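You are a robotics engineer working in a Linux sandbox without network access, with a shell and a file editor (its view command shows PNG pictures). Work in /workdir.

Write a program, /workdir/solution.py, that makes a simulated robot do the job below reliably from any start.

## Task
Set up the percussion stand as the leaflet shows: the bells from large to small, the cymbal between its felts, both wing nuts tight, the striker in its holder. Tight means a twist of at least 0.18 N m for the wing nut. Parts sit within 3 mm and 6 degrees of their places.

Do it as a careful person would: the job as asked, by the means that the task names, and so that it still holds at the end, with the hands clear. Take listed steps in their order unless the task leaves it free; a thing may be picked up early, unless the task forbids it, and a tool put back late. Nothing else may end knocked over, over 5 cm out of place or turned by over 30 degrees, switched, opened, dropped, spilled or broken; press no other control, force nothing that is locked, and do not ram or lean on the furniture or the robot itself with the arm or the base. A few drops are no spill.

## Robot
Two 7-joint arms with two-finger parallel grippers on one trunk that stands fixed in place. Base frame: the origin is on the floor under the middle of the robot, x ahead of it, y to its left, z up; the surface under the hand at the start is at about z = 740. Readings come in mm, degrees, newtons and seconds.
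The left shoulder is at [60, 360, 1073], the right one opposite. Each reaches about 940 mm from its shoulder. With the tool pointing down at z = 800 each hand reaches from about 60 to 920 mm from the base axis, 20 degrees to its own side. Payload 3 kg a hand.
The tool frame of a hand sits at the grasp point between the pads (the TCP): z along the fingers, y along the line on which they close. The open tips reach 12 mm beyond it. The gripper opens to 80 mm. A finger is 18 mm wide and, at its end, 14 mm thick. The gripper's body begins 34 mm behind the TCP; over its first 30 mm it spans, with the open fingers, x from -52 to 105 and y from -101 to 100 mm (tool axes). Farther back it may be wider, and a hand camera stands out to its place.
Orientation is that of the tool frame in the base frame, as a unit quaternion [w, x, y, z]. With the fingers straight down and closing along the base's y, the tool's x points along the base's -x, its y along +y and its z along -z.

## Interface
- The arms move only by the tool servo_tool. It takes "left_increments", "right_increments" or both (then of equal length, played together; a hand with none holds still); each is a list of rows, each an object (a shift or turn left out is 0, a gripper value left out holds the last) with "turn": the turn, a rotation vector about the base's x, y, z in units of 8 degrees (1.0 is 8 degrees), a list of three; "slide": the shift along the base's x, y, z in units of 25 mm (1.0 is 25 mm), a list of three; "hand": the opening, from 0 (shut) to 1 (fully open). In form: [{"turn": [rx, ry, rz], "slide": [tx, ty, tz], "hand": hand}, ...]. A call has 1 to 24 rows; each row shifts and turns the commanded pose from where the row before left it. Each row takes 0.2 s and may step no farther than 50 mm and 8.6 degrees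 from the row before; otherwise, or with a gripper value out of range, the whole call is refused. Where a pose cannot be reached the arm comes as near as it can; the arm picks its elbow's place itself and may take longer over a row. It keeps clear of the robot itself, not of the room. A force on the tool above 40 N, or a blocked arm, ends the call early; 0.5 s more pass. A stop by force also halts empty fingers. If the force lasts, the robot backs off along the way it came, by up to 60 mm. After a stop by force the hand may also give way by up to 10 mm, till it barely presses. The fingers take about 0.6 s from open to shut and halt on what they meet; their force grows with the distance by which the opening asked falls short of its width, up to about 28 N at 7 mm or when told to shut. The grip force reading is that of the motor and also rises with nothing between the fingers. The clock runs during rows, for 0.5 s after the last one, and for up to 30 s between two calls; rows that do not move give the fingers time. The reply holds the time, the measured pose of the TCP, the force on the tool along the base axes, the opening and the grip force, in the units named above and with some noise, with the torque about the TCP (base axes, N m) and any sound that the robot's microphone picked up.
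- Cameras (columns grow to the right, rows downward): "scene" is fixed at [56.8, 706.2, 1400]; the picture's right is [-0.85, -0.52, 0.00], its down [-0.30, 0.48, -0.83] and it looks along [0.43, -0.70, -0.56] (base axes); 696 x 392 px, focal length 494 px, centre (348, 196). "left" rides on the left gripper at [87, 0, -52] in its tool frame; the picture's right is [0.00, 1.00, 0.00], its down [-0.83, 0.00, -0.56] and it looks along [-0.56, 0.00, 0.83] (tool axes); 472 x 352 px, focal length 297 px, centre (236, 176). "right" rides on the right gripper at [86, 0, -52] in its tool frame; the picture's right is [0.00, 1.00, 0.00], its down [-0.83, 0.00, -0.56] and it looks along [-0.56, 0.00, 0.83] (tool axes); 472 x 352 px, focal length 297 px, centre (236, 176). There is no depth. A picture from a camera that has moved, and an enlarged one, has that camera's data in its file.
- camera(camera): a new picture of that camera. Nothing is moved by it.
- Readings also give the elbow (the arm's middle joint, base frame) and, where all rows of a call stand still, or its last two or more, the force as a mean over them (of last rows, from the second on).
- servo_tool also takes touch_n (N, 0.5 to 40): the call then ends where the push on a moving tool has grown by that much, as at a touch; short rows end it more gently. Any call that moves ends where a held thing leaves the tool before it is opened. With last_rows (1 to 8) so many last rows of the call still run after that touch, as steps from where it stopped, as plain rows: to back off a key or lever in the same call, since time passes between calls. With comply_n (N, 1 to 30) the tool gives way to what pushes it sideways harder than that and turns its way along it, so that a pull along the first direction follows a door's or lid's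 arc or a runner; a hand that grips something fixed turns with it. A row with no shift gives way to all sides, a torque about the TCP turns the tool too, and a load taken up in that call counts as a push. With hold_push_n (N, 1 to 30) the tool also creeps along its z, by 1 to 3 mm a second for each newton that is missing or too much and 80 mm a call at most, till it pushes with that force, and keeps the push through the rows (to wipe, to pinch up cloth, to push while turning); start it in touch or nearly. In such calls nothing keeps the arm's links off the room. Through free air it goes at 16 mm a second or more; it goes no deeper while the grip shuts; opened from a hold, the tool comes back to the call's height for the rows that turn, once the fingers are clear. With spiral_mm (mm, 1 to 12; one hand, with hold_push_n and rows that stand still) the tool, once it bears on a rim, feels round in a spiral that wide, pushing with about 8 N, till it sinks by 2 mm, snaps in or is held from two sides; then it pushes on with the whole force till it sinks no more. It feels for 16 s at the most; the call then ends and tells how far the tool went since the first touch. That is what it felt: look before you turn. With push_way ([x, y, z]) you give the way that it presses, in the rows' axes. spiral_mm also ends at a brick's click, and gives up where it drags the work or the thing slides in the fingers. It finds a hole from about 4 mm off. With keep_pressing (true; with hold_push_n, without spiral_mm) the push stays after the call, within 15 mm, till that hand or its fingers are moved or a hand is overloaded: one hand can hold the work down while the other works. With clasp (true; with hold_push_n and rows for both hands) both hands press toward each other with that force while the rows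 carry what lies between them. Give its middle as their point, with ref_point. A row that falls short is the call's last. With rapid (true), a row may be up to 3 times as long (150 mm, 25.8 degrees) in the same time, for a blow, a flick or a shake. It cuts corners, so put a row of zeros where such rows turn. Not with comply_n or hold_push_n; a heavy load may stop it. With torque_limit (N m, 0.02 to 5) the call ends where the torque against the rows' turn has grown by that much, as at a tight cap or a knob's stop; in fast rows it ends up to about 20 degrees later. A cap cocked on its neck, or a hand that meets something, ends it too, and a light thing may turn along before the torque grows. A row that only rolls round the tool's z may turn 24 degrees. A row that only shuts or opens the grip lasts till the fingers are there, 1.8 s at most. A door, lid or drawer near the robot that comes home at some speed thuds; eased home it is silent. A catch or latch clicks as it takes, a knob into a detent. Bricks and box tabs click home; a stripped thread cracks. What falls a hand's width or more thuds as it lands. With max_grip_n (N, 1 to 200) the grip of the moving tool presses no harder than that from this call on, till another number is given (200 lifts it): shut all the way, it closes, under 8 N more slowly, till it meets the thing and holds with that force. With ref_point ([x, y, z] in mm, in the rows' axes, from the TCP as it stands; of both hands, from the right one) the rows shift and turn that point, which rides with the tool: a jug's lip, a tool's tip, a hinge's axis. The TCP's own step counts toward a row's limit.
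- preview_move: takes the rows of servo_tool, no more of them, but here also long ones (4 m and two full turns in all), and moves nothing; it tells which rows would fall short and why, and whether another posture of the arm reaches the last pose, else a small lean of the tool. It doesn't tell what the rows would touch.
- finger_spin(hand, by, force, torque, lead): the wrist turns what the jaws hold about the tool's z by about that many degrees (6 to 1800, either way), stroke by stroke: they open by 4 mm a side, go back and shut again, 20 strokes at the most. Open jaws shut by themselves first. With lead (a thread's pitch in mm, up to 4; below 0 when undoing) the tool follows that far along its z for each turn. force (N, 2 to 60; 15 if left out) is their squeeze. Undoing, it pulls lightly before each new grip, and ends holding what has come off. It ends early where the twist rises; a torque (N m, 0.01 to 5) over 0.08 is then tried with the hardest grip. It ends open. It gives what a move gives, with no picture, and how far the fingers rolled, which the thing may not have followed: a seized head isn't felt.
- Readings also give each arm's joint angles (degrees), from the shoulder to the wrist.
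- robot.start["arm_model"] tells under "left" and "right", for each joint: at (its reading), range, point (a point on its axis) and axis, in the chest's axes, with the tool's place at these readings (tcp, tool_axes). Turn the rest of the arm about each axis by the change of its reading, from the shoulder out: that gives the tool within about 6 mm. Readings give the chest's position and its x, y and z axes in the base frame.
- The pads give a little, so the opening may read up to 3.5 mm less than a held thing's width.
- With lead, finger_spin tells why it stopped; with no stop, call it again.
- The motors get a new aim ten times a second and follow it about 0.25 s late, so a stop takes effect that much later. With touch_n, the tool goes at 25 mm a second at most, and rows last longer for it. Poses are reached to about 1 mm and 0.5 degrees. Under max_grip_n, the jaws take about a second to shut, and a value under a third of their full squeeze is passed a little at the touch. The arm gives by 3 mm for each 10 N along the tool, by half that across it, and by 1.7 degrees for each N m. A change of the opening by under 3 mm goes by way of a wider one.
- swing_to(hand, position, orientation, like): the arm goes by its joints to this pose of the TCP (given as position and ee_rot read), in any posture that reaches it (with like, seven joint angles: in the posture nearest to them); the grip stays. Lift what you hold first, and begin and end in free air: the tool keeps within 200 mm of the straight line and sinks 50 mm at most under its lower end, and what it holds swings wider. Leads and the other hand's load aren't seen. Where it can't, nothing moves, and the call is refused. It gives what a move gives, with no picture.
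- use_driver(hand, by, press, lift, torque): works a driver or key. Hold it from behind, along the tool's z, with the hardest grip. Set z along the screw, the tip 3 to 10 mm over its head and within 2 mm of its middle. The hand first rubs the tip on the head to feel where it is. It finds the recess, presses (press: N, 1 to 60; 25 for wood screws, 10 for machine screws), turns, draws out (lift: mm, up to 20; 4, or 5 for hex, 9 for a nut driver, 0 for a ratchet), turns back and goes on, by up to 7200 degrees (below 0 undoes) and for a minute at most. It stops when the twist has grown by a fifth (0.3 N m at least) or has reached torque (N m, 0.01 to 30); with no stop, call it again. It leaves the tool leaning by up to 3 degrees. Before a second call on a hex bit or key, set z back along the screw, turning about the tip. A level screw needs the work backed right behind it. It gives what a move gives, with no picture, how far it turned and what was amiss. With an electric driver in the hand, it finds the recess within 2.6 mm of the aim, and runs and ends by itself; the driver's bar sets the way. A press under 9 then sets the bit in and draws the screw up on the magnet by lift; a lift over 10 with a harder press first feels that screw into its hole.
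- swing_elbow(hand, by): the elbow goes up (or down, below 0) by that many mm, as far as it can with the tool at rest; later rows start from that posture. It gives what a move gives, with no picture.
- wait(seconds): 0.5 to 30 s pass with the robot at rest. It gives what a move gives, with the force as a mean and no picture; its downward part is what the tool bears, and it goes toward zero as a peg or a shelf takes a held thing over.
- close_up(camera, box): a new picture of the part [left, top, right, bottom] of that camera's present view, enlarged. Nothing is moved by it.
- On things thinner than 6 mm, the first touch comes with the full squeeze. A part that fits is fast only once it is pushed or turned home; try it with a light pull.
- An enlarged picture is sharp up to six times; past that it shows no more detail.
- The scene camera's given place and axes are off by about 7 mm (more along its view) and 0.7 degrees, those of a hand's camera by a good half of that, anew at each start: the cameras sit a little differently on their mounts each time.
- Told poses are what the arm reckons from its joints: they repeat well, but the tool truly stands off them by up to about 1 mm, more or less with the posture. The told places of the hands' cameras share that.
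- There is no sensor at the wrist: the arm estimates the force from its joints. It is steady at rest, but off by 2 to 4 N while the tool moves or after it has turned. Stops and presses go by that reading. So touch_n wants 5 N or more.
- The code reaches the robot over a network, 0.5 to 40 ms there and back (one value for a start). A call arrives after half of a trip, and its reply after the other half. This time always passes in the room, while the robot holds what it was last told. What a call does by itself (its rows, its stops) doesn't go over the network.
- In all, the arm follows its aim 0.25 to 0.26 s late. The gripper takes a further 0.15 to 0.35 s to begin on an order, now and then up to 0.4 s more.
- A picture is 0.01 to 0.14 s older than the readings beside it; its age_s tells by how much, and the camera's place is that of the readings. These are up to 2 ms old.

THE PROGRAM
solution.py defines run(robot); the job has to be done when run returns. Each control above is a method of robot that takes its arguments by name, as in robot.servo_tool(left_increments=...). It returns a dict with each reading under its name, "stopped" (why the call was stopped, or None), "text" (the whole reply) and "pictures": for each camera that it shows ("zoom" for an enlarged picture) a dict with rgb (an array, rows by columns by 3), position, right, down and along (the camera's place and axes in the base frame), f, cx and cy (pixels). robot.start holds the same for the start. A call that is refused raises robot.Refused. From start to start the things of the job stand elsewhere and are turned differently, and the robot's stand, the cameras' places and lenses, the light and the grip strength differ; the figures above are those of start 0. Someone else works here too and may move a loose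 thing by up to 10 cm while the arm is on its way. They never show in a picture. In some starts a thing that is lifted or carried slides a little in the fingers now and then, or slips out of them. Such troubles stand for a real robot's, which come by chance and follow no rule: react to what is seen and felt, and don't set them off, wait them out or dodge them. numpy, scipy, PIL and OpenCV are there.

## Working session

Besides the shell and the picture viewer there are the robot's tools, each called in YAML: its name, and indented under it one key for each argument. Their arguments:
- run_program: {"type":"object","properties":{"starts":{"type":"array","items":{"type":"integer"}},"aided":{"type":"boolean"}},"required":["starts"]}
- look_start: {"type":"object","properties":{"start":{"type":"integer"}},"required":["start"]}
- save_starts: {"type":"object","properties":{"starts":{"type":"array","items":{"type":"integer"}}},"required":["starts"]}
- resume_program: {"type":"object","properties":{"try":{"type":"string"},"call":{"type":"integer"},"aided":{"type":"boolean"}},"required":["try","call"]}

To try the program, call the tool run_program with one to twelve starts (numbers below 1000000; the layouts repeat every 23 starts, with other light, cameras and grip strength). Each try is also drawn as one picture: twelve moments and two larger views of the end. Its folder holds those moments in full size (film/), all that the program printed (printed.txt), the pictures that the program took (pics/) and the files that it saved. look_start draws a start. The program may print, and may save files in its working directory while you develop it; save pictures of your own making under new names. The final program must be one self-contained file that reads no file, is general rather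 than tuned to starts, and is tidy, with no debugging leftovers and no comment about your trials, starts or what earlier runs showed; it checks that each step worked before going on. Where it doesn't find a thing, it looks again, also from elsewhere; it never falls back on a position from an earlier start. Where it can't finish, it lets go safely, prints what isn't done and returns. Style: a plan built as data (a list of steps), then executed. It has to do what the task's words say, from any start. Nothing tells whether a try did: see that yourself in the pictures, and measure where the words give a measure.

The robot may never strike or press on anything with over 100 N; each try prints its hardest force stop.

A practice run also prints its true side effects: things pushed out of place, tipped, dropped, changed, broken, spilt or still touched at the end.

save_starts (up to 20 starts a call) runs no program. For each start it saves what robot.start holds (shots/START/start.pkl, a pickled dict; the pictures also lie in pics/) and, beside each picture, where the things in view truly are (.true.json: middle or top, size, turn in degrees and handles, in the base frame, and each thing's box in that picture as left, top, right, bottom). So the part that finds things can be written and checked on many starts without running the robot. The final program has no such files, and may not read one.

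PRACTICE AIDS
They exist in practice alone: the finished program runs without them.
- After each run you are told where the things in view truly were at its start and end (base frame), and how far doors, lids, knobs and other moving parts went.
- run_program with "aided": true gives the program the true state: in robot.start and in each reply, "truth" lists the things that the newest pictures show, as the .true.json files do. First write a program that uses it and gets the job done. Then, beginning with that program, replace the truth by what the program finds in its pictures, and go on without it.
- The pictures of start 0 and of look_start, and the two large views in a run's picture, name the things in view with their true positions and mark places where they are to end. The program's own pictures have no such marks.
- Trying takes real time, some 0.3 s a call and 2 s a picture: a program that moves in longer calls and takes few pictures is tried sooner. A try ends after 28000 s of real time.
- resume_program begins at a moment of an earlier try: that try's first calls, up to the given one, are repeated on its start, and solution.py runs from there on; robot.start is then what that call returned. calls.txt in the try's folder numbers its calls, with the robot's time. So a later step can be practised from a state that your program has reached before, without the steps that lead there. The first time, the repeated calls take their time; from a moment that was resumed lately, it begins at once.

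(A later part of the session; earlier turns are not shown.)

```bash
cd /workdir; cat src/40_hand.py src/50_scene.py src/60_plan.py
```

```text
# ---------------------------------------------------------------- hands

FULL_OPENING = 80


class Trouble(Exception):
    """Something did not go as it should."""


class Hand:
    """One arm with its gripper and camera."""

    def __init__(self, robot, side, readings):
        self.robot, self.side, self.readings = robot, side, readings
        self.sign = 1 if side == "left" else -1
        self.shoulder = np.add(readings["chest position"], robot.start["arm_model"][side]["point"][0])
        self.mount = np.zeros(6)
        self.bias = np.zeros(3)  # where this hand sees the stand, from where the scene has it
        self.aim = self.pose
        self.lens = self.picture()
        self.lens_tool = self.pose

    def reading(self, name):
        return np.array(self.readings[f"{self.side}_{name}"], float)

    @property
    def pose(self):
        return Pose(self.reading("position"), Rotation.from_quat(np.roll(self.reading("ee_rot"), -1)).as_matrix())

    @property
    def opening(self):
        return float(self.reading("opening"))

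    @property
    def camera(self):
        """The camera's pose in the tool frame."""
        self.lens.remount(self.mount)
        return self.lens_tool.inverse() @ Pose(self.lens.eye, self.lens.axes.T)

    def call(self, control, **arguments):
        reply = getattr(self.robot, control)(**arguments)
        self.readings.update(reply)
        return reply

    def middle_yaw(self, place):
        """The yaw at which the wrist is in the middle of its range."""
        return heading(place - self.shoulder) - 45 * self.sign

    def yaw(self, pose):
        """The pose's yaw, counted within the wrist's own range."""
        middle = self.middle_yaw(pose.p)
        return middle + wrap(heading(pose.R[:, 1]) - 90 - middle)

    def path(self, start, goals, step, roll=8):
        """Poses along straight lines through the goals, `step` mm and `roll` degrees apart at most."""
        poses = []
        for a, b in zip([start, *goals], goals):
            swing = self.yaw(b) - self.yaw(a)
            lean = turn_between(a.R, turn(-Z * swing) @ b.R)
            count = int(max(np.linalg.norm(b.p - a.p) / step, np.linalg.norm(lean + Z * swing) / roll)) + 1
            for t in np.arange(1, count + 1) / count:
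                poses.append(Pose(a.p + t * (b.p - a.p), turn(Z * swing * t) @ turn(lean * t) @ a.R))
        return poses

    def rows(self, poses):
        return [{"slide": ((b.p - a.p) / 25).tolist(), "turn": (turn_between(a.R, b.R) / 8).tolist()}
                for a, b in zip([self.aim, *poses], poses)]

    def move(self, *goals, step=40, roll=8, opening=None, **options):
        """Moves through the goals; tells whether it went the whole way."""
        poses = self.path(self.aim, goals, step, roll)
        for first in range(0, len(poses), 24):
            leg = poses[first:first + 24]
            rows = self.rows(leg)
            if opening is not None:
                rows[0]["hand"] = min(opening / FULL_OPENING, 1)
            reply = self.call("servo_tool", **{f"{self.side}_increments": rows}, **options)
            if reply["stopped"]:
                self.aim = self.pose
                return False
            self.aim = leg[-1]
        return True

    def can_follow(self, poses):
        reply = self.robot.preview_move(**{f"{self.side}_increments": self.rows(poses[::-1][::len(poses) // 24 + 1][::-1])})
        return "fall short" not in reply["text"]

    def settle(self, point, place):
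        """Nudges the tool till that point of it stands right over the place, against the joints' friction."""
        for gain in (1, 0.5, 0.5, 0.4, 0.4, 0.4):
            self.move(self.aim.shifted(gain * (place - self.pose.at(point))), step=3)
            note("settle", self.pose.at(point) - place)
            if flat(place - self.pose.at(point)) < 0.45:
                return

    def straighten(self):
        """Raises the elbow if it has wandered to a side."""
        _, lean, twist = self.reading("joint angles")[:3]
        if lean > 12 and abs(twist) > 30 and abs(lean * twist) > 900:
            self.call("swing_elbow", hand=self.side, by=150)

    def set_opening(self, opening):
        self.move(self.aim, opening=opening)

    def rest(self):
        self.call("wait", seconds=0.5)

    def twist(self):
        """The torque on the tool about the vertical, at rest."""
        self.rest()
        return self.reading("wrist_torque")[2]

    def picture(self):
        return Picture(self.robot.camera(camera=self.side)["pictures"][self.side], self.mount)

    def enlarged(self, box):
        reply = self.robot.close_up(camera=self.side, box=[int(round(edge)) for edge in box])
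        return Picture(reply["pictures"]["zoom"], self.mount)

    def pixels(self, points):
        """Where points appear in this hand's whole picture."""
        self.lens.remount(self.mount)
        return self.lens.project(self.lens_tool.at(self.pose.local(points)))

    def hides(self, place):
        """Whether the open fingers stand before that place in the picture."""
        u, v = self.pixels(place) / self.lens.size
        return v > 0.71 and abs(u - 0.5) > 0.21

    def close_up(self, points, margin):
        """An enlarged picture of the points with `margin` mm around them."""
        size = self.lens.size
        around = margin * np.array([X, -X, Y, -Y]) @ (self.pose @ self.camera).R.T
        pixels = self.pixels(np.reshape(points, (-1, 1, 3)) + around).reshape(-1, 2)
        low, high = np.clip(pixels.min(0), 0, size), np.clip(pixels.max(0), 0, size)
        half = size / 2 * np.clip(((high - low) / size).max(), 1 / 6, 1)
        middle = np.clip((low + high) / 2, half, size - half)
        return self.enlarged([*(middle - half), *(middle + half)])

    def look_at(self, shape, pose, margin):
        return self.close_up(pose.at(shape.edges(pose.local((self.pose @ self.camera).p))[0]), margin)

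    def facing(self, target, distance, axes, slant=(0, 0)):
        """The tool pose that shows the target from that distance, `slant` off the picture's middle."""
        return Pose(target - axes @ self.camera.at(unit(np.r_[slant, 1.0]) * distance), axes)

    def stretch(self, pose):
        """Distance from the shoulder to the wrist, and the wrist's roll from the middle of its range."""
        back = pose.p - 207 * pose.axis - self.shoulder
        along = back @ pose.axis
        across = back - along * pose.axis
        roll = wrap(heading(across @ pose.R) - 180 + 45 * self.sign)
        return np.hypot(along, np.linalg.norm(across) - 88), roll

    def reaches(self, pose):
        span, roll = self.stretch(pose)
        return 222 < span < 708 and abs(roll) < 150

# ---------------------------------------------------------------- room to move


def box_skin(low, high, pace):
    """Points on the faces of a box."""
    grid = np.stack(np.meshgrid(*(np.linspace(a, b, int((b - a) / pace) + 2) for a, b in zip(low, high))), -1)
    return grid[((grid == low) | (grid == high)).any(-1)]


FINGER = np.vstack([box_skin((-9, 0, -10), (9, 14, 12), 4), box_skin((-10, 9, -18), (10, 23, -6), 5),
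                    box_skin((-10, 14, -34), (10, 26, -18), 5)])
HAND_BODY = np.vstack([
    box_skin((-19, -100, -60), (19, 100, -34), 6), box_skin((-26, -101, -105), (26, 100, -60), 9),
    box_skin((-52, -18, -80), (-28, 18, -40), 6), box_skin((-44, -44, -200), (44, 44, -105), 12),
    box_skin((-30, -100, -145), (30, 100, -105), 14),
    Pose((91, 0, -64), turn(Y * -34)).at(box_skin((-15, -15, -14), (15, 15, 14), 6)),
    Pose((55, 0, -82), turn(Y * -22)).at(box_skin((-30, -7, -6), (30, 7, 6), 6))])
RELEASE_PLAY = 10


def hand_points(opening):
    finger = FINGER + Y * opening / 2
    return np.vstack([finger, finger * [1, -1, 1], HAND_BODY])


def beyond(excess):
    """Signed distance to a body, from how far the points lie beyond each of its bounds."""
    return np.linalg.norm(np.maximum(excess, 0), axis=-1) + np.minimum(excess.max(-1), 0)


def from_box(points, low, high):
    return beyond(np.maximum(low - points, points - high))


def from_drum(points, radius, low, high):
    return beyond(np.stack([flat(points) - radius, np.maximum(low - points[..., 2], points[..., 2] - high)], -1))


@dataclass(eq=False)
class Part:
    """A part with its pose: in the base frame, or in the tool frame while it is held."""

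    kind: Kind
    pose: Pose
    support: float = 1

    @property
    def lies(self):
        return abs(self.pose.axis[2]) < 0.7

    @property
    def width(self):
        """Of a held part: its width between the fingers."""
        return WING_SPAN if self.kind is NUT and abs(self.pose.R[1, 0]) > 0.8 else self.kind.grip_width

    @property
    def slant(self):
        """Of a held part: the tool's pitch at which it is upright."""
        return np.degrees(np.arctan2(self.pose.axis[0], -self.pose.axis[2]))

    def righted(self):
        """Of a held part without a top of its own: the same, with the end nearer to the wrist as its top."""
        if self.kind.reversible and self.pose.axis[2] > 0:
            return Part(self.kind, Pose(self.pose.p, self.pose.R @ turn(X * 180)))
        return self

    def distance(self, points):
        local, top = self.pose.local(points), self.kind.height / 2
        if self.kind is CYMBAL:
            return np.minimum(from_drum(local, 22, -top, top), from_drum(local, 75, -top, -4))
        body = from_drum(local, self.kind.radius, -top, top)
        return np.minimum(body, from_box(local, (-19.5, -2, -2), (19.5, 2, 15.5))) if self.kind is NUT else body

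    def skin(self):
        a = np.linspace(0, 2 * np.pi, int(self.kind.radius) + 4)
        levels = np.linspace(-0.5, 0.5, int(self.kind.height / 12) + 2) * self.kind.height
        return self.pose.at(np.vstack([self.kind.radius * np.c_[np.cos(a), np.sin(a), 0 * a] + Z * z for z in levels]))


class Scene:
    """What stands where. The fixed things are boxes in the stand's frame."""

    TABLE = (-250, -2000, -100), (450, 700, -8)
    BOARD = (-225, -330, -20), (305, 290, 0)
    PLATE = (-45, -130, -10), (45, 130, 15)
    BIN = (-210, 315, -10), (28, 520, 62)
    SHIRTS = (-170, 340, -10), (300, 520, 75)
    CLOTH = (-10, -600, -10), (290, -375, 85)
    LEAFLET = (0, -290, 0), (200, 130, 305)
    LEAFLET_AT = Pose((104, 0, 0), turn(Y * 30))

    def __init__(self, stand):
        self.stand = stand
        self.loose = []
        self.mounted = {}
        self.props = []  # what the washer and the striker stand on, as (foot, radius, height)

    def ground(self, place):
        """The height of what a loose thing would rest on there."""
        local = self.stand.local(place)[:2]
        tops = [high[2] for low, high in (self.BOARD, self.PLATE) if ((local > low[:2]) & (local < high[:2])).all()]
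        return self.stand.p[2] + max(tops, default=self.TABLE[1][2])

    def above_ground(self, points):
        local = self.stand.local(points)
        return min(from_box(local, *box).min() for box in (self.TABLE, self.BOARD, self.PLATE))

    def from_fixtures(self, points):
        local = self.stand.local(points)
        gaps = [from_box(local, *box) for box in (self.BIN, self.SHIRTS, self.CLOTH)]
        gaps.append(from_box(self.LEAFLET_AT.local(local), *self.LEAFLET))
        gaps += [from_drum(local - top, radius, -200, 0) for top, radius in
                 ((BELL_ROD.top, 3), (CYMBAL_ROD.top, 3), (STRIKER_HOLDER.top, 9), (POST_AT - Z * 21.4, 8))]
        return min(gap.min() for gap in gaps)

    def clearance(self, points, apart_from=None):
        """The least distance from the points to anything but the ground, up to 40 mm."""
        gaps = [40, self.from_fixtures(points)]
        gaps += [from_drum(points - foot, radius, 0, height).min() for foot, radius, height in self.props]
        low, high = points.min(0), points.max(0)
        for part in (*self.loose, *self.mounted.values()):
            if part is not apart_from and from_box(part.pose.p, low, high) < part.kind.shape.reach + 40:
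                gaps.append(part.distance(points).min())
        return min(gaps)

    def explains(self, place, eye):
        """Whether the line of sight through the place meets something known, or misses the table."""
        sight = place + np.outer(np.arange(-20, 160, 4), (eye - place) / (eye - place)[2])
        if self.above_ground(sight) > 3 or self.from_fixtures(sight) < 1:
            return True
        known = [part for part in (*self.loose, *self.mounted.values()) if part.support > SURE]
        return any(part.distance(sight).min() < 3 for part in known)

    def seat(self, step):
        """Where the step's part belongs."""
        below = sum(other.kind.rise for other in PLAN[:PLAN.index(step)] if other.peg is step.peg)
        return Pose(self.stand.at([*step.peg.top[:2], step.peg.floor + below - step.kind.mouth]))

    def entry(self, step):
        """Where the middle of the step's part is as it meets its peg."""
        return self.stand.at(step.peg.top) - Z * step.kind.mouth

    def mount(self, step):
        self.mounted[step] = Part(step.kind, self.seat(step))

    def guide(self, step):
        """The end that the step's part has to meet: its shape and its pose."""
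        if step.over_sleeve:
            sleeve = next(other for other in PLAN if other.kind is SLEEVE)
            return SLEEVE_END, self.seat(sleeve).shifted(Z * SLEEVE.height / 2)
        return step.peg.end, Pose(self.stand.at(step.peg.top))

    def wanted(self, kind):
        """How many parts of that kind are still to be mounted."""
        return sum(step.kind is kind and step not in self.mounted for step in PLAN)

    def of_kind(self, kind):
        """The loose parts of that kind, first those that the growing stack would get in the way of."""
        peg = self.stand.at([step.peg.top for step in PLAN if step.kind is kind][-1])
        return sorted((part for part in self.loose if part.kind is kind), key=lambda part: flat(part.pose.p - peg))

    def add(self, part):
        """Takes note of a loose part, unless better sightings claim its place or its kind."""
        sightings, self.loose = sorted([*self.loose, part], key=lambda other: -other.support), []
        for one in sightings:
            apart = all(min(other.distance(one.pose.p), one.distance(other.pose.p)) > 2
                        for other in (*self.loose, *self.mounted.values()))
            if apart and len(self.of_kind(one.kind)) < self.wanted(one.kind):
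                self.loose.append(one)

    def note_props(self):
        for part in self.loose:
            foot = part.pose.at(-Z * (part.kind.height / 2 + PROP_HEIGHT))
            sizes = {WASHER: [(12, PROP_HEIGHT)], STRIKER: [(15, PROP_HEIGHT), (8, 33)]}.get(part.kind, [])
            self.props += [(foot, *size) for size in sizes]


def rests(kind):
    """The ways in which a part can lie, as (axes, height of its middle)."""
    if kind is NUT:
        return [(turn(Z * yaw), kind.height / 2) for yaw in range(0, 180, 8)]
    if kind is STRIKER:
        return [(np.eye(3), kind.height / 2 + PROP_HEIGHT)] + [(turn(Z * yaw) @ turn(Y * 88), 5) for yaw in range(0, 360, 3)]
    ways = [(np.eye(3), kind.height / 2 + (PROP_HEIGHT if kind is WASHER else 0))]
    if kind in (SPACER, SLEEVE, FELT):
        ways += [(turn(Z * yaw) @ turn(Y * 90), kind.radius) for yaw in range(0, 180, 8)]
    if kind in BELLS:
        ways.append((turn(Y * 180), kind.height / 2))
    return ways

# ---------------------------------------------------------------- choosing grips


@dataclass
class Grip:
    hand: Hand
    part: Part
    tool: Pose
    play: float  # how much wider than the part the fingers come down

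    @property
    def held(self):
        """The part as it will sit in the tool frame."""
        return Part(self.part.kind, self.tool.inverse() @ self.part.pose).righted()

    @property
    def opening(self):
        return self.held.width + self.play


def awkwardness(hand, tool):
    """A cost for a tool pose: low with the fingers down and the arm at ease."""
    span, _ = hand.stretch(tool)
    yaw = wrap(heading(tool.R[:, 1]) - 90 - heading(tool.p - hand.shoulder) / 2)
    return angle(tool.axis, -Z) / 2.5 + abs(yaw) / 15 + max(0, span - 670, 290 - span) / 6


def crampedness(clearance):
    return 60 / min(clearance, 20) - 3


def cheapest_first(options, examine):
    """Yields the options, given as (cost, option), that pass; `examine` gives (further cost, result) or None."""
    passed = []
    for cost, option in [*sorted(options, key=lambda entry: entry[0]), (np.inf, None)]:
        passed.sort(key=lambda entry: entry[0])
        while passed and passed[0][0] <= cost:
            yield passed.pop(0)[1]
        outcome = option is not None and examine(option)
        if outcome:
            passed.append((cost + outcome[0], outcome[1]))


def approaches(part):
    """The tool poses in which the fingers would close on the part."""
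    kind, pose = part.kind, part.pose
    if part.lies:
        turns = [tool_axes(heading(pose.axis) + yaw, pitch) for yaw in (0, 180) for pitch in range(-90, 46, 5)]
        return [Pose(pose.at(Z * kind.side_grip_z) - 3 * axes[:, 2], axes) for axes in turns]
    lean = turn_onto(Z, pose.axis * np.sign(pose.axis[2]))
    yaws = heading(pose.R[:, 0]) + np.add.outer((0, 180), (0, -22, 22, 90)).ravel() if kind is NUT else range(-180, 180, 5)
    return [Pose(pose.p + lean @ Z * kind.grip_z, lean @ tool_axes(yaw, pitch)) for yaw in yaws for pitch in (0, -15, 20, 35)]


def grips(scene, hands, part, surcharge=lambda grip: 0):
    """Yields the ways in which a hand can take hold of the part as it lies, best first."""

    def examine(grip):
        points = grip.tool.at(hand_points(grip.opening))
        lift = next((up for up in range(7) if scene.above_ground(points + Z * up) > 1.2), None)
        if lift is None or scene.above_ground(grip.tool.at(HAND_BODY) + Z * lift) < 4:
            return None
        clearance = scene.clearance(points + Z * lift, apart_from=part)
        grip.tool = grip.tool.shifted(Z * lift)
        extra = surcharge(grip) if clearance > 1.5 else None
        return None if extra is None else (crampedness(clearance) + lift / 3 + extra, grip)

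    def cost(grip):
        across_wings = abs(grip.held.pose.R[1, 0]) if part.kind is NUT else 0
        return awkwardness(grip.hand, grip.tool) + 32 / grip.play + 12 * across_wings + 3 * hands.index(grip.hand)

    options = [Grip(hand, part, tool, play) for tool in approaches(part) for hand in hands for play in (16, 8)
               if hand.reaches(tool) and hand.reaches(Pose([*tool.p[:2], max(TABLE_Z + 160, tool.p[2] + 40)], tool.R))]
    return cheapest_first([(cost(grip), grip) for grip in options], examine)


def holding_upright(held, place, yaw):
    """The tool pose that has the held part upright with its middle at that place."""
    axes = tool_axes(yaw, held.slant)
    axes = turn_onto(axes @ held.pose.axis, Z) @ axes
    return Pose(place - axes @ held.pose.p, axes)


def lowest_level(scene, held, step, yaw):
    """How far down its peg the hand can take the held part's middle."""
    seat, entry = scene.seat(step), scene.entry(step)
    points = holding_upright(held, entry, yaw).at(hand_points(held.width + RELEASE_PLAY))
    for down in np.arange(0, entry[2] - seat.p[2] + 3, 3):
        if min(scene.clearance(points - Z * down), scene.above_ground(points - Z * down)) < 1:
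            return max(entry[2] - down + 5, seat.p[2])
    return seat.p[2]


def dockings(scene, hand, held, step):
    """Yields the yaws at which the hand can bring the held part onto its peg, best first."""
    entry = scene.entry(step)

    def examine(yaw):
        lowest = lowest_level(scene, held, step, yaw)
        if lowest > max(entry[2] - THREAD_LENGTH - 4, scene.seat(step).p[2] + 8):
            return None
        tool = holding_upright(held, np.r_[entry[:2], lowest], yaw)
        return crampedness(max(1, scene.clearance(tool.at(HAND_BODY[flat(HAND_BODY) > 30])))), yaw

    tools = {yaw: holding_upright(held, entry, yaw) for yaw in range(-180, 180, 15)}
    return cheapest_first([(awkwardness(hand, tool), yaw) for yaw, tool in tools.items()
                           if all(hand.reaches(tool.shifted(Z * up)) for up in (-25, 60))], examine)


def direct_grips(scene, hands, part, step):
    """Yields the grips that take the part to its place in one go, best first."""
    costs = {}

    def surcharge(grip):
        hand, held = grip.hand, grip.held
        key = hand.side, round(held.slant)
        if key not in costs:
            usable = abs(held.slant) < (5 if part.kind is NUT else 75)
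            yaw = next(dockings(scene, hand, held, step), None) if usable else None
            costs[key] = None if yaw is None else awkwardness(hand, holding_upright(held, scene.entry(step), yaw))
        return costs[key]

    return grips(scene, hands, part, surcharge)


def free_places(scene, hands, hand, held, axes):
    """Yields tool poses that set the held part down on the board with room all round, the tool leaning as in `axes`."""
    skin = (held.skin() - held.pose.p) @ axes.T
    front = Scene.BOARD[0][0] + flat(skin).max() + 8

    def examine(tool):
        points = tool.at(hand_points(held.width + RELEASE_PLAY))
        clearance = min(scene.clearance(points), scene.above_ground(tool.at(HAND_BODY)))
        tool = tool.shifted(Z * max(0, 0.5 - scene.above_ground(points)))
        return (crampedness(clearance), tool) if clearance > 4 else None

    options = []
    for x, y in itertools.product(np.arange(front, -100, 20), range(-250, 250, 20)):
        place = scene.stand.at([x, y, -skin[:, 2].min()])
        room = scene.clearance(skin + place)
        stretch = max(awkwardness(either, Pose(place, tool_axes())) for either in hands)
        for turned in turn(np.outer(range(0, 360, 30), Z)) @ axes if room > 8 else ():
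            tool = Pose(place + hand.bias - turned @ held.pose.p, turned)
            if hand.reaches(tool) and hand.reaches(tool.shifted(Z * 150)):
                options.append((awkwardness(hand, tool) / 2 + stretch + 400 / room + (x - front) / 15, tool))
    return cheapest_first(options, examine)


def hemmed_in(scene, hands):
    """The loose parts to which the stand will leave no easy way by the time that they are needed."""
    later, unused, parts = Scene(scene.stand), list(scene.loose), []
    for step in PLAN:
        part = next((part for part in scene.of_kind(step.kind) if part in unused), None)
        if part:
            unused.remove(part)
            grip = next(grips(later, hands, part), None)
            easy = grip and later.clearance(grip.tool.at(HAND_BODY)) > 4 and grip.held.width == part.kind.grip_width
            if not easy and later.mounted and flat(part.pose.p - scene.stand.p) < 200:
                parts.append(part)
        later.mount(step)
    return parts
```

```bash
cd /workdir; cat src/70_mover.py src/80_finder.py
```

```text
# ---------------------------------------------------------------- getting about


class Mover:
    """Moves one hand at a time over the scene."""

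    def __init__(self, robot):
        readings = dict(robot.start)
        self.robot = robot
        self.left, self.right = (Hand(robot, side, readings) for side in ("left", "right"))
        self.hand = None  # the hand at work
        self.held = None
        self.scene = None

    @property
    def hands(self):
        """Both hands, the one at work first."""
        return [self.right, self.left] if self.hand is self.right else [self.left, self.right]

    @property
    def ceiling(self):
        """The height above which nothing of the kit stands."""
        mounted = self.scene.mounted if self.scene else ()
        return TABLE_Z + (180 if any(step.kind is NUT for step in mounted) else 168)

    def use(self, hand):
        """Puts that hand to work, and parks the other."""
        if self.hand is not hand:
            self.hand = self.right if hand is self.left else self.left
            self.park()
            self.hand = hand

    def park(self):
        hand = self.hand
        self.travel(Pose(hand.shoulder + [350, 190 * hand.sign, 30], tool_axes(25 * hand.sign)))

    def route(self, goal):
        """Up, across and down to the goal, over everything that stands on the board."""
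        hand = self.hand
        bulk = np.vstack([hand_points(hand.opening), *([self.held.skin()] if self.held else [])])
        hang = max(-(bulk @ pose.R[2]).min() for pose in [hand.aim, *hand.path(hand.aim, [goal], 100, 15)])
        ends = [Pose([*pose.p[:2], max(pose.p[2], self.ceiling + hang)], pose.R) for pose in (hand.aim, goal)]
        return [*ends, goal]

    def travel(self, goal, opening=None):
        hand = self.hand
        up, *onward = self.route(goal)
        if opening is not None and up.p[2] > hand.aim.p[2] + 1:
            self.glide(up, step=45)
        self.glide(up, *onward, step=30 if self.held else 45, opening=opening)
        hand.straighten()
        off = np.linalg.norm(hand.pose.p - goal.p)
        if off > 2.5 or np.linalg.norm(turn_between(hand.pose.R, goal.R)) > 0.7:
            note("resync", hand.pose.p - goal.p, turn_between(hand.pose.R, goal.R))
            hand.aim = hand.pose
            if off > 6:
                raise Trouble("the arm fell short")
            self.glide(goal)

    def glide(self, *goals, **options):
        """A move on which nothing should be met."""
        if not self.hand.move(*goals, **options):
            raise Trouble(f"a move ended early ({self.hand.readings['stopped']})")

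    def can_travel(self, goal):
        return self.hand.can_follow(self.hand.path(self.hand.aim, self.route(goal), 90, 25))

    def viewpoint(self, hand, target, distance, axes, slant=(0, -0.15)):
        """A pose in free air that shows the target from at least that distance, or None."""
        for away in range(distance, distance + 200, 10):
            tool = hand.facing(target, away, axes, slant)
            points = tool.at(hand_points(FULL_OPENING))
            if hand.reaches(tool) and points[:, 2].min() > self.ceiling:
                if not self.scene or self.scene.from_fixtures(points) > 25:
                    return tool
        return None

    def look(self, hands, target, distance, attitudes, opening=FULL_OPENING):
        """Turns a camera on the target in the first (yaw, pitch) that a hand reaches; tells whether one does."""
        for hand, attitude in itertools.product(hands, attitudes):
            tool = self.viewpoint(hand, target, distance, tool_axes(*attitude))
            if tool:
                self.use(hand)
                self.travel(tool, opening)
                hand.rest()
                return True
        return False

    def overlook(self, hands, target, yaw=0):
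        return self.look(hands, target, 420, [(yaw, pitch) for pitch in (26, 18, 10, 2, -6)])

    def look_closely(self, target, yaw, opening=FULL_OPENING):
        outward = heading(target - self.hand.shoulder)
        if not self.look(self.hands, target, 150, [(yaw, 0), (yaw, 20), (outward, 0), (outward, -15)], opening):
            raise Trouble("no hand gets a view")

# ---------------------------------------------------------------- finding things

CALIBRATION_VIEWS = [  # yaw, pitch, and where in the picture the mark is to be
    (0, 15, (0, -0.1)), (-20, 30, (-0.5, -0.35)), (-60, 5, (0.5, -0.35)), (-75, 0, (-0.3, 0)), (-35, -12, (0, 0.2)),
    (0, -12, (0, -0.4)), (15, 28, (0.5, 0.1)), (45, 0, (-0.5, 0.1)), (35, 15, (0.3, -0.4)), (0, 0, (0, 0))]
SEARCH_VIEWS = [(620, 180), (520, 330), (520, 0), (720, 330), (450, -150)]  # in the base frame
SURVEY_VIEWS = [  # x and y in the stand's frame, and yaw
    (-70, 130, 0), (-70, -180, 0), (-20, -60, 35), (-20, 60, -35), (20, 240, 20), (-100, -420, -20), (-170, -20, 0)]
UPRIGHT = (0.05, 0.05, 0.05)


class Finder(Mover):
    """Finds the stand and the parts with the hands' cameras."""

    def spots(self, z):
        """Places in the hand's view where something small may be, the most striking first."""
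        hand, found, places = self.hand, [], []
        for corner in itertools.product((0, 0.45), (0, 0.3)):
            found += busy_spots(hand.enlarged([*corner * hand.lens.size, *np.add(corner, 0.55) * hand.lens.size]), z)
        for _, place in sorted(found, key=lambda spot: -spot[0]):
            if all(flat(place - other) > 12 for other in places) and not hand.hides(place):
                places.append(place)
        return places

    def find_stand(self):
        """Finds the holder with the two rods in line with it; gives the stand's rough pose."""
        hand, z = self.left, TABLE_Z + 38
        for x, y in SEARCH_VIEWS:
            if not self.overlook([hand], np.array([x, y, z])):
                continue
            whole = hand.picture()
            swept = [sweep(whole, HOLDER, Pose(place), 15) for place in self.spots(z)]
            for _, guess in sorted(swept, key=lambda entry: -entry[0])[:12]:
                seen, holder = match(hand.look_at(HOLDER, guess, 15), HOLDER, [guess], 12, (9, 9, 20, 0.5, 0.5, 0.1))
                if seen < SURE:
                    continue
                stand = max((Pose(holder.p - axes @ HOLDER_AT, axes) for axes in turn(np.outer(np.arange(0, 360, 0.5), Z))),
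                            key=lambda stand: support(whole, POST, Pose(stand.at(POST_AT)))
                            + support(whole, LONG_ROD, Pose(stand.at(BELL_ROD.top))))
                post = Pose(stand.at(POST_AT))
                also, _ = match(hand.look_at(POST, post, 15), POST, [post], 12, (9, 9, 9, 0.5, 0.5, 0.1))
                note("stand", seen, also, holder.p)
                if also > SEEN and seen + also > 2.2 * SURE:
                    return stand
        raise Trouble("the stand is not to be seen")

    def calibrate(self, hand, shape, place):
        """Finds how the camera sits on the hand from views of one mark; gives the mark's place."""
        self.use(hand)
        pictures = []
        for yaw, pitch, (right, down) in CALIBRATION_VIEWS:
            axes = tool_axes((yaw + 10) * hand.sign + heading(place - hand.shoulder), pitch)
            tool = self.viewpoint(hand, place, 140, axes, (right * hand.sign, down))
            if tool:
                self.travel(tool)
                hand.rest()
                pictures.append(hand.look_at(shape, Pose(place), 16))
        for within in (22, 4, 2, 2):
            fits = [(picture, *match(picture, shape, [Pose(place)], within, (20, 20, 20, *UPRIGHT))) for picture in pictures]
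            good = [(picture, pose) for picture, seen, pose in fits if seen > SEEN]
            if len(good) < 5:
                raise Trouble("too few views show the stand")
            hand.mount, place, gaps = fit_mount(*zip(*good))
            note("mount", hand.side, hand.mount, place, gaps, np.array([fit[1] for fit in fits]))
            for picture in pictures:
                picture.remount(hand.mount)
        if np.median(gaps) > 0.8:
            raise Trouble("the views of the stand disagree")
        return place

    def locate_stand(self):
        """Measures the stand's pose as the left hand sees it, and calibrates both cameras on the stand."""
        self.scene = None
        rough = self.find_stand()
        self.scene = Scene(rough)
        both = self.left.close_up(rough.at([HOLDER_AT, POST_AT]), 35)
        holder = self.calibrate(self.left, HOLDER, rough.at(HOLDER_AT))
        both.remount(self.left.mount)
        ends = [match(both, shape, [Pose(holder + rough.R @ (at - HOLDER_AT))], 6, (9, 9, 0.1, *UPRIGHT), level=True)[1].p
                for shape, at in ((HOLDER, HOLDER_AT), (POST, POST_AT))]
        axes = turn(Z * (heading(ends[0] - ends[1]) - 90))
        self.scene = Scene(Pose(holder - axes @ HOLDER_AT, axes))
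        post = self.scene.stand.at(POST_AT)
        self.right.bias = self.calibrate(self.right, POST, post) - post
        note("stand at", self.scene.stand.p, heading(axes[:, 0]), self.right.bias, ends[0] - holder, ends[1] - post)
        if np.linalg.norm(self.right.bias) > 7:
            raise Trouble("the hands disagree on where the stand is")

    def fit_resting(self, picture, kind, place, ways, within):
        """The part as it best fits the picture, resting in one of those ways near the place."""
        ground = self.scene.ground(place) + self.hand.bias[2]
        poses = [onto_level(picture, Pose(place, axes), ground + height) for axes, height in ways]
        tilt = 3 if kind is STRIKER else 0.1
        seen, pose = match(picture, kind.shape, poses, within, (9, 9, 1, tilt, tilt, 9), level=True)
        step_up = self.scene.ground(pose.p - self.hand.bias) - self.scene.ground(place)
        if seen > GLIMPSED and step_up:
            pose = refine([picture], kind.shape, onto_level(picture, pose, pose.p[2] + step_up), (9, 9, 1, tilt, tilt, 9))
            seen = support(picture, kind.shape, pose)
        return Part(kind, pose, seen if seen > GLIMPSED and colour_fits(picture, kind, pose) else 0)

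    def identify(self, whole, place):
        """The part that best fits what lies at a spot."""
        near = self.hand.close_up(place, 42)
        kinds = dict.fromkeys(step.kind for step in PLAN if step not in self.scene.mounted)
        fits = [self.fit_resting(near if kind.shape.reach < 40 else whole, kind, place, rests(kind), 8 + kind.shape.reach)
                for kind in kinds if kind.shape.reach < 40 or not self.all_found([kind])]
        note("spot", place.round(), [(part.kind.name, round(part.support, 2)) for part in fits if part.support > 0.35])
        return max(fits, key=lambda part: part.support)

    def all_found(self, kinds):
        return all(sum(part.support > SURE for part in self.scene.of_kind(kind)) == self.scene.wanted(kind) for kind in kinds)

    def survey(self, kinds):
        """Looks over the table, from one side after another, till the parts of those kinds are found."""
        scene, views = self.scene, list(SURVEY_VIEWS)
        if scene.stand.local(self.hand.pose.p)[1] < -25:
            views[:2] = views[1::-1]
        for x, y, yaw in views:
            target = scene.stand.at([x, y, 0])
            if self.all_found(kinds) or not self.overlook(sorted(self.hands, key=lambda hand: -hand.sign * y), target, yaw):
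                continue
            whole = self.hand.picture()
            for place in self.spots(target[2] + 10):
                if not self.all_found(kinds) and flat(place - target) < 300 and not scene.explains(place, whole.eye):
                    part = self.identify(whole, place)
                    if part.support > SEEN:
                        scene.add(part)
        note("survey", [(part.kind.name, round(part.support, 2), part.pose.p.round().tolist(), round(angle(part.pose.axis, Z))) for part in scene.loose if part.kind in kinds])

    def recheck(self, part, within):
        """Measures the loose part again from where the hand is; gives how far it is from where it was thought to be."""
        kind, before = part.kind, part.pose
        picture = self.hand.look_at(kind.shape, before, within)
        axes, height = min(rests(kind), key=lambda way: np.linalg.norm(way[0] - before.R))
        yaws = (0, -8, 8) if kind is NUT or part.lies else (0,)
        now = self.fit_resting(picture, kind, before.p, [(turn(Z * yaw) @ axes, height) for yaw in yaws], within)
        note("recheck", kind.name, now.support, now.pose.p, now.pose.p - before.p, now.pose.axis)
        if now.support < SEEN:
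            self.scene.loose.remove(part)
            raise Trouble(f"the {kind.name} is no longer where it was")
        part.pose = now.pose
        return now.pose.p - before.p

    def sight_guide(self, step):
        """Measures the end that the step's part has to meet, and brings the hand's bias up to date by it."""
        hand = self.hand
        shape, pose = self.scene.guide(step)
        pose = pose.shifted(hand.bias)
        picture = hand.look_at(shape, pose, 6)
        steep = unit(picture.eye - pose.p)[2] > 0.4
        freedom = (1, 1, 0.1, *UPRIGHT) if steep else (0.2, 1, 0.7, *UPRIGHT)
        seen, found = match(picture, shape, [pose], 4, freedom, turn(Z * heading(pose.p - picture.eye)), steep)
        note("guide", step, seen, found.p, found.p - pose.p)
        if seen < GLIMPSED:
            raise Trouble(f"the {step.peg.name} is not where it was")
        hand.bias = hand.bias + (found.p - pose.p) * [1, 1, 0]

    def find_on_peg(self, step):
        """The step's part where it sits on its peg, or None."""
        kind, fits = step.kind, []
        first_yaw = self.hand.yaw(self.hand.aim)
        for yaw in (first_yaw, 40, -40):
            self.look_closely(self.scene.seat(step).p, yaw)
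            seat, entry = self.scene.seat(step).p + self.hand.bias, self.scene.entry(step) + self.hand.bias
            picture = self.hand.close_up([seat, entry], kind.shape.reach + 4)
            turns = [axes for axes, _ in rests(kind) if axes[2, 2] > 0.9]
            poses = [Pose(seat + Z * up, axes) for up in np.arange(0, entry[2] - seat[2] + 1) for axes in turns]
            starts = [max(some, key=lambda pose: support(picture, kind.shape, pose)) for some in (poses[:len(turns)], poses)]
            play = 6 if kind is STRIKER else 2
            fits += [match(picture, kind.shape, [start], play, (play / 3, play / 3, 2, 2, 2, 9), level=True) for start in starts]
            note("inspect", step, [(round(seen, 2), pose.p - seat, round(angle(pose.axis, Z), 1)) for seen, pose in fits[-2:]])
            seen, pose = max(fits, key=lambda fit: fit[0])
            if seen > SEEN:
                break
        return Part(kind, pose, seen) if seen > GLIMPSED else None
```

```bash
cd /workdir; cat src/90_job.py; cat dev/dry.py
```

```text
# ---------------------------------------------------------------- the job

ATTEMPTS = 6
MOST_STROKES = 45
STOP_TORQUE = 0.7  # N m; the arm's reading of it wanders by a good part of this while it turns
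TORQUE_DOUBT = 0.24  # N m; the most by which it is off at rest


class Job(Finder):
    """Carries out the steps of the plan."""

    grip = None  # the last grip taken

    # ---- taking and holding

    def holds(self):
        return self.held is not None and -4 < self.hand.opening - self.held.width < 2.5

    def level(self):
        """The height of the held part's middle."""
        return self.hand.pose.at(self.held.pose.p)[2]

    def choose(self, options):
        """The first of the grips to which its arm gets, with that hand put to work; or None."""
        for grip in itertools.islice(options, 30):
            self.use(grip.hand)
            if self.can_travel(grip.tool):
                return grip
        return None

    def close_on(self, grip):
        """Comes down from just above the grip and shuts the fingers."""
        hand, name = self.hand, grip.part.kind.name
        note("take", name, hand.side, grip.tool.p, hand.yaw(grip.tool), angle(grip.tool.axis, -Z), grip.opening)
        if not any(hand.move(grip.tool, step=5, touch_n=8) for _ in range(2)) and hand.pose.p[2] > grip.tool.p[2] + 2:
            raise Trouble(f"the hand met something beside the {name}")
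        hand.set_opening(0)
        self.grip, self.held = grip, Part(grip.part.kind, hand.pose.inverse() @ grip.part.pose).righted()
        if not self.holds():
            self.held = None
            hand.set_opening(grip.opening)
            raise Trouble(f"the fingers missed the {name}")

    def pick_up(self, part, options):
        """Looks at the part, grips it in the best of the ways that `options` yields, and lifts it."""
        grip = self.choose(options(part))
        if grip:
            self.look_closely(part.pose.p, self.hand.yaw(grip.tool), grip.opening)
            self.recheck(part, 14)
            grip = self.choose(options(part))
        if grip is None:
            raise Trouble(f"no hand gets at the {part.kind.name}")
        self.travel(grip.tool.shifted(Z * 45), grip.opening)
        if (self.hand.pose @ self.hand.camera).p[2] > part.pose.p[2] + 30:
            grip.tool = grip.tool.shifted(self.recheck(part, 6))
        self.scene.loose.remove(part)
        self.close_on(grip)
        self.glide(self.hand.aim.shifted(40 * (part.pose.axis if part.pose.axis[2] > 0.99 else Z)), step=10)
        self.measure_held()

    def measure_held(self):
        """Measures how the part sits between the fingers."""
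        hand, kind, tool = self.hand, self.held.kind, self.hand.pose
        if not self.holds():
            raise Trouble(f"the {kind.name} has left the fingers")
        picture = hand.look_at(kind.shape, tool @ self.held.pose, 7)
        pace = min(8, 150 / kind.shape.reach)
        poses = [tool @ Pose(0 * X, turn(Y * pace * count)) @ self.held.pose for count in range(-4, 5)]
        freedom = (6, 3, 6, 1, 8, 4 if kind is NUT or abs(self.held.slant) > 15 else 0.1)
        seen, pose = match(picture, kind.shape, poses, 9, freedom, tool.R)
        if kind.shape.reach > 20 and kind is not NUT:
            mouth = hand.close_up(pose.at(Z * kind.mouth), 22 if kind is CYMBAL else 8)
            pose = refine([picture, mouth], kind.shape, pose, freedom, tool.R, (0.8, 0.4, 0.3))
        note("held", kind.name, seen, (tool.inverse() @ pose).p, (tool.inverse() @ pose).p - self.held.pose.p, np.degrees((tool.inverse() @ pose).axis[:2]), hand.opening)
        if seen < GLIMPSED:
            raise Trouble(f"the {kind.name} sits askew in the fingers")
        self.held = Part(kind, tool.inverse() @ pose).righted()

    def let_go(self):
        self.hand.set_opening(self.held.width + RELEASE_PLAY)
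        self.held = None

    def set_down(self):
        """Puts the held part on a free place of the board: upright if it can, else as it lay."""
        hand, held = self.hand, self.held
        attitudes = [holding_upright(held, Z, 0).R] if abs(held.slant) < 75 and held.kind is not STRIKER else []
        for axes in (*attitudes, self.grip.tool.R):
            tool = next(filter(self.can_travel, itertools.islice(free_places(self.scene, self.hands, hand, held, axes), 30)), None)
            if tool:
                note("set down", held.kind.name, tool.at(held.pose.p), angle(tool.axis, -Z), (tool @ held.pose).axis)
                self.travel(tool.shifted(Z * 20))
                self.push_down(tool.at(held.pose.p)[2])
                part = Part(held.kind, hand.pose @ held.pose)
                self.let_go()
                self.scene.loose.append(part)
                return
        raise Trouble(f"there is no room to set the {held.kind.name} down")

    def move_aside(self, part):
        if part in self.scene.loose:
            self.pick_up(part, lambda part: grips(self.scene, self.hands, part))
            self.set_down()

    def fetch(self, step):
        """Takes up a part for the step, by way of a better place if no hand can bring it straight to its peg."""

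        def options(part):
            return direct_grips(self.scene, self.hands, part, step)

        if len(self.scene.of_kind(step.kind)) < self.scene.wanted(step.kind):
            self.survey([step.kind])
        for _ in range(3):
            parts = self.scene.of_kind(step.kind)
            if not parts:
                raise Trouble(f"no {step.kind.name} is to be seen")
            if self.choose(options(parts[0])):
                if step.kind is CYMBAL:  # once it is held, it hides the sleeve
                    self.look_closely(self.scene.guide(step)[1].p, 0)
                    self.sight_guide(step)
                return self.pick_up(parts[0], options)
            self.move_aside(parts[0])
        raise Trouble(f"no grip brings the {step.kind.name} to its place")

    # ---- mounting

    def line_up(self, step):
        """Brings the held part's mouth just over the end that it has to meet."""
        hand, kind = self.hand, step.kind
        poised = self.scene.stand.at(step.peg.top) + hand.bias + Z * (14 + 1.2 * min(kind.radius, 30) + kind.height / 2)
        yaw = next((yaw for yaw in dockings(self.scene, hand, self.held, step)
                    if self.can_travel(holding_upright(self.held, poised, yaw))), None)
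        if yaw is None:
            raise Trouble(f"the {kind.name} cannot be brought to its place as it is held")
        self.travel(holding_upright(self.held, poised, yaw))
        hand.rest()
        if kind is not CYMBAL:
            self.sight_guide(step)
        self.measure_held()
        top = self.scene.guide(step)[1].p + hand.bias
        self.glide(holding_upright(self.held, np.r_[top[:2], poised[2] - 5], yaw),
                   holding_upright(self.held, top + Z * (7 - kind.mouth), yaw), step=8)
        hand.settle(self.held.pose.at(Z * kind.mouth), top + Z * 2.5)

    def push_down(self, height):
        """Lowers the held part's middle to that height, or till it meets something; gives the mm that are left."""
        left = self.level() - height
        while left > 1:
            whole_way = self.hand.move(self.hand.aim.shifted(-Z * left), step=3, touch_n=7)
            if not self.holds():
                raise Trouble(f"the {self.held.kind.name} has left the fingers")
            before, left = left, self.level() - height
            note("push", (self.hand.pose @ self.held.pose).p, left, self.hand.reading("ft_force"))
            if whole_way or before - left < 1:
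                break
        return left

    def feel_in(self):
        """Dabs the part on what it has caught on, farther and farther round, till it sinks."""
        start, caught = self.hand.aim, self.level()
        for count in range(1, 32):
            spot = start.shifted(turn(Z * 137.5 * count) @ X * (0.3 + 0.45 * np.sqrt(count)) + Z)
            self.glide(Pose([*self.hand.aim.p[:2], spot.p[2]], spot.R), spot, spot, spot.shifted(-Z * 3.8), step=2.5)
            note("feel", self.hand.pose.p - start.p, self.level() - caught, self.hand.reading("ft_force"))
            if self.level() < caught - 1.7:
                return
        raise Trouble(f"the {self.held.kind.name} does not go on")

    def work_down(self, height):
        """Works the held part down its peg to that height."""
        for _ in range(5):
            if self.push_down(height) < 2.5:
                return
            self.feel_in()
        raise Trouble(f"the {self.held.kind.name} jams")

    def slide_down(self, step):
        lowest = lowest_level(self.scene, self.held, step, self.hand.yaw(self.hand.aim))
        self.work_down(lowest + self.hand.bias[2] + 0.5)
        self.let_go()

    def screw_down(self, step):
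        """Runs the held nut down by half turns, with a new hold for each, till it is tight."""
        hand = self.hand
        top, seat = self.scene.guide(step)[1].p + hand.bias, self.scene.seat(step).p + hand.bias
        self.work_down(top[2] - 1.5)
        nut, level, self.held = self.held, self.level(), None
        last = hand.middle_yaw(top) - 90
        yaw = last + 45 - wrap(heading((hand.aim @ nut.pose).R[:, 0]) - hand.yaw(hand.aim) + 45, 180)
        for _ in range(MOST_STROKES):
            level = max(level - THREAD_PITCH * (hand.yaw(hand.aim) - yaw) / 360, seat[2])
            ran_free = hand.move(holding_upright(nut, np.r_[top[:2], level - 1], yaw), torque_limit=STOP_TORQUE)
            strain = 0 if ran_free else hand.twist()
            hand.set_opening(WING_SPAN + 12)
            if ran_free:
                nut, yaw = Part(NUT, Pose(Z * NUT.grip_z, tool_axes())), last
                self.glide(holding_upright(nut, np.r_[top[:2], level], last + 180))
            elif strain - hand.twist() > TIGHT + TORQUE_DOUBT:
                note("tight", strain - hand.reading("wrist_torque")[2], level - seat[2], _)
                return
            hand.set_opening(0)
            if hand.opening < NUT.grip_width - 4:
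                raise Trouble("the wing nut is not between the fingers")
        hand.set_opening(WING_SPAN + 12)
        raise Trouble("the wing nut does not get tight")

    def mount(self, step, stuck):
        """Brings the held part onto its peg, or takes hold of the one that is stuck there, and takes it home."""
        if stuck:
            grip = self.choose(grips(self.scene, self.hands[:1], stuck))
            if grip is None:
                raise Trouble(f"no hand gets at the {step.kind.name}")
            self.travel(grip.tool.shifted(Z * 30), grip.opening)
            self.close_on(grip)
        else:
            self.line_up(step)
        getattr(self, step.action)(step)

    # ---- seeing it through

    def attempt(self, action, *arguments):
        """Tells whether the action worked; if not, frees the hand."""
        try:
            action(*arguments)
            return True
        except (Trouble, self.robot.Refused) as trouble:
            print(f"Setback: {trouble}.")
            note("SETBACK", trouble)
        self.hand.rest()
        if self.holds() and action != self.set_down:
            self.attempt(self.set_down)
        if not self.holds():
            self.held = None
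        return False

    def persist(self, action, *arguments):
        if not any(self.attempt(action, *arguments) for _ in range(ATTEMPTS)):
            raise Trouble("it failed again and again")

    def prepare(self):
        self.persist(self.locate_stand)
        self.persist(self.survey, {step.kind for step in PLAN})
        self.scene.note_props()
        for part in hemmed_in(self.scene, self.hands):
            self.attempt(self.move_aside, part)

    def carry_out(self, step):
        found = None
        for _ in range(ATTEMPTS):
            if found is None:
                self.persist(self.fetch, step)
            worked = self.attempt(self.mount, step, found)
            found = self.find_on_peg(step)
            home = found and abs((found.pose.p - self.hand.bias - self.scene.seat(step).p)[2]) < 3
            if home and (worked or step.kind is not NUT):
                return self.scene.mount(step)
        raise Trouble(f"the {step.kind.name} does not come to its place")

    def withdraw(self):
        for hand in self.hands:
            self.hand = hand
            self.attempt(self.park)


def run(robot):
    job = Job(robot)
    try:
        job.prepare()
        for step in PLAN:
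            note("STEP", step)
            job.carry_out(step)
    except (Trouble, robot.Refused) as trouble:
        print(f"Stopped: {trouble}.")
    job.withdraw()
    undone = PLAN[len(job.scene.mounted) if job.scene else 0:]
    print("Not done: " + "; ".join(map(str, undone)) if undone else "The stand is set up.")
"""Dry run of the flow with ideal kinematics and no vision."""
from lib import *
import lib
VERB=len(sys.argv)>2; EV=[]
def nt(*a):
    if a[0] in('SETBACK','set down'): EV.append(f'{a[0]} {a[1]}'+(f' p{a[3]:.0f} z{a[4][2]:.1f}' if len(a)>2 else ''))
    if a[0]=='take': EV.append(a[2][0].upper()+(f'{a[5]:.0f}' if a[5]>4 else '')+('t' if a[1]=='wing nut' and a[6]>40 else ''))
    if VERB and a[0] in('take','set down','STEP'): print(*a)
lib.note=nt
class Fake:
    class Refused(Exception): pass
    def __init__(s,n):
        s.start=pickle.load(open(f'../shots/{n}/start.pkl','rb')); s.r={k:v for k,v in s.start.items() if k!='pictures'}; s.n=0; s.t=0; s.k=0; s.minc=99
    def camera(s,camera): return s.start
    def wait(s,seconds): s.t+=seconds; return dict(s.r,stopped=None)
    def go(s,side,rows):
        p=np.array(s.r[side+'_position']); R=Rotation.from_quat(np.roll(s.r[side+'_ee_rot'],-1)).as_matrix()
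        for r in rows: p=p+25*np.array(r['slide']); R=turn(8*np.array(r['turn']))@R; yield Pose(p,R)
    def preview_move(s,**k):
        (key,rows),=k.items(); side=key[:-11]; h=getattr(s.job,side); assert len(rows)<=24
        return {'text':'' if all(200<h.stretch(q)[0]<716 and abs(h.stretch(q)[1])<162 for q in s.go(side,rows)) else 'fall short'}
    def servo_tool(s,**k):
        key=[a for a in k if 'incr' in a][0]; side=key[:-11]; rows=k[key]; s.n+=1; s.t+=.2*len(rows)+.5; h=getattr(s.job,side); st=None
        for r in rows:
            assert np.linalg.norm(r['slide'])<=2 and np.linalg.norm(r['turn'])<=8.6/8
            if 'hand' in r: s.r[side+'_opening']=r['hand']*80 or s.width
        for q in s.go(side,rows):
            sp,ro=h.stretch(q)
            if sp>716 or sp<200 or abs(ro)>162: EV.append(f'SHORT{sp:.0f},{ro:.0f}')
        s.r[side+'_position']=q.p; s.r[side+'_ee_rot']=np.roll(Rotation.from_matrix(q.R).as_quat(),1); s.r[side+'_wrist_torque']=[0,0,0]
        if 'torque_limit' in k:
            s.k+=1; s.width=16
            if s.k%3==0: st='torque'; s.r[side+'_wrist_torque']=[0,0,.8]
        return dict(s.r,stopped=st)
class Dry(Job):
    def locate_stand(s):
        s.scene=Scene(Pose(s.o+[540,40,748]))
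        EV.append('find'+''.join(str(int(s.overlook([s.left],np.array([x,y,778])))) for x,y in SEARCH_VIEWS[:1]))
        for hand,at in((s.left,HOLDER_AT),(s.right,POST_AT)):
            place=s.scene.stand.at(at); n=0; s.use(hand)
            for yaw,pitch,(right,down) in CALIBRATION_VIEWS:
                tool=s.viewpoint(hand,place,140,tool_axes((yaw+10)*hand.sign+heading(place-hand.shoulder),pitch),(right*hand.sign,down))
                if tool: n+=1; s.travel(tool)
            EV.append(f'cal{n}')
    def survey(s,kinds):
        EV.append('sv'+''.join(str(int(s.overlook(sorted(s.hands,key=lambda h:-h.sign*y),s.scene.stand.at([x,y,0]),yaw))) for x,y,yaw in SURVEY_VIEWS))
        s.scene.loose=s.parts
    def recheck(s,part,within): return 0*X
    def sight_guide(s,step): pass
    def measure_held(s): pass
    def close_on(s,grip): s.robot.width=grip.held.width-1; Job.close_on(s,grip)
    def find_on_peg(s,step): s.look_closely(s.scene.seat(step).p,s.hand.yaw(s.hand.aim)); return Part(step.kind,s.scene.seat(step))
for n in eval(sys.argv[1]):
    T={}
    for f in glob.glob(f'../shots/{n}/pics/*.true.json'):
        for t in json.load(open(f))['things']:
            if 'centre' in t: T[t['name'],tuple(t['centre'])]=t
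    rb=Fake(n); job=rb.job=Dry(rb); job.parts=[]; rng=np.random.default_rng(n); EV.clear(); t0=time.time()
    for t in T.values():
        k={'bell spacer':SPACER,'seat washer':WASHER,'cymbal sleeve':SLEEVE,'cymbal felt':FELT,'china cymbal':CYMBAL,'bell striker':STRIKER}.get(t['name'])
        if t['name']=='cup bell': k=min(BELLS,key=lambda b:abs(b.grip_width-max(t['size'])))
        if k: job.parts.append(Part(k,Pose(t['centre'],turn(Z*(t['yaw']+90))@turn(Y*90) if t.get('tilt',0)>45 else np.eye(3))))
        if k is STRIKER: job.o=np.array(t['centre'])*[1,1,0]-[614,217,0]
    for y0,y1 in((80,150),(-80,20)):
        while True:
            p=job.o+[rng.uniform(425,465),rng.uniform(y0,y1),754.5]
            if min(q.distance(p) for q in job.parts)>32: break
        job.parts.append(Part(NUT,Pose(p,turn(Z*rng.uniform(0,180)))))
    cnt=len(job.parts)
    try:
        job.prepare(); EV.append('|')
        for step in PLAN: job.carry_out(step)
        job.withdraw()
    except Trouble as e: EV.append(f'STOP {e}')
    print(n,cnt,f'{time.time()-t0:.0f}s',f'{rb.t:.0f}',' '.join(k for k,_ in itertools.groupby(EV,key=lambda e:e[:5] if e[:5]=='SHORT' else e))[:400],flush=True)
```

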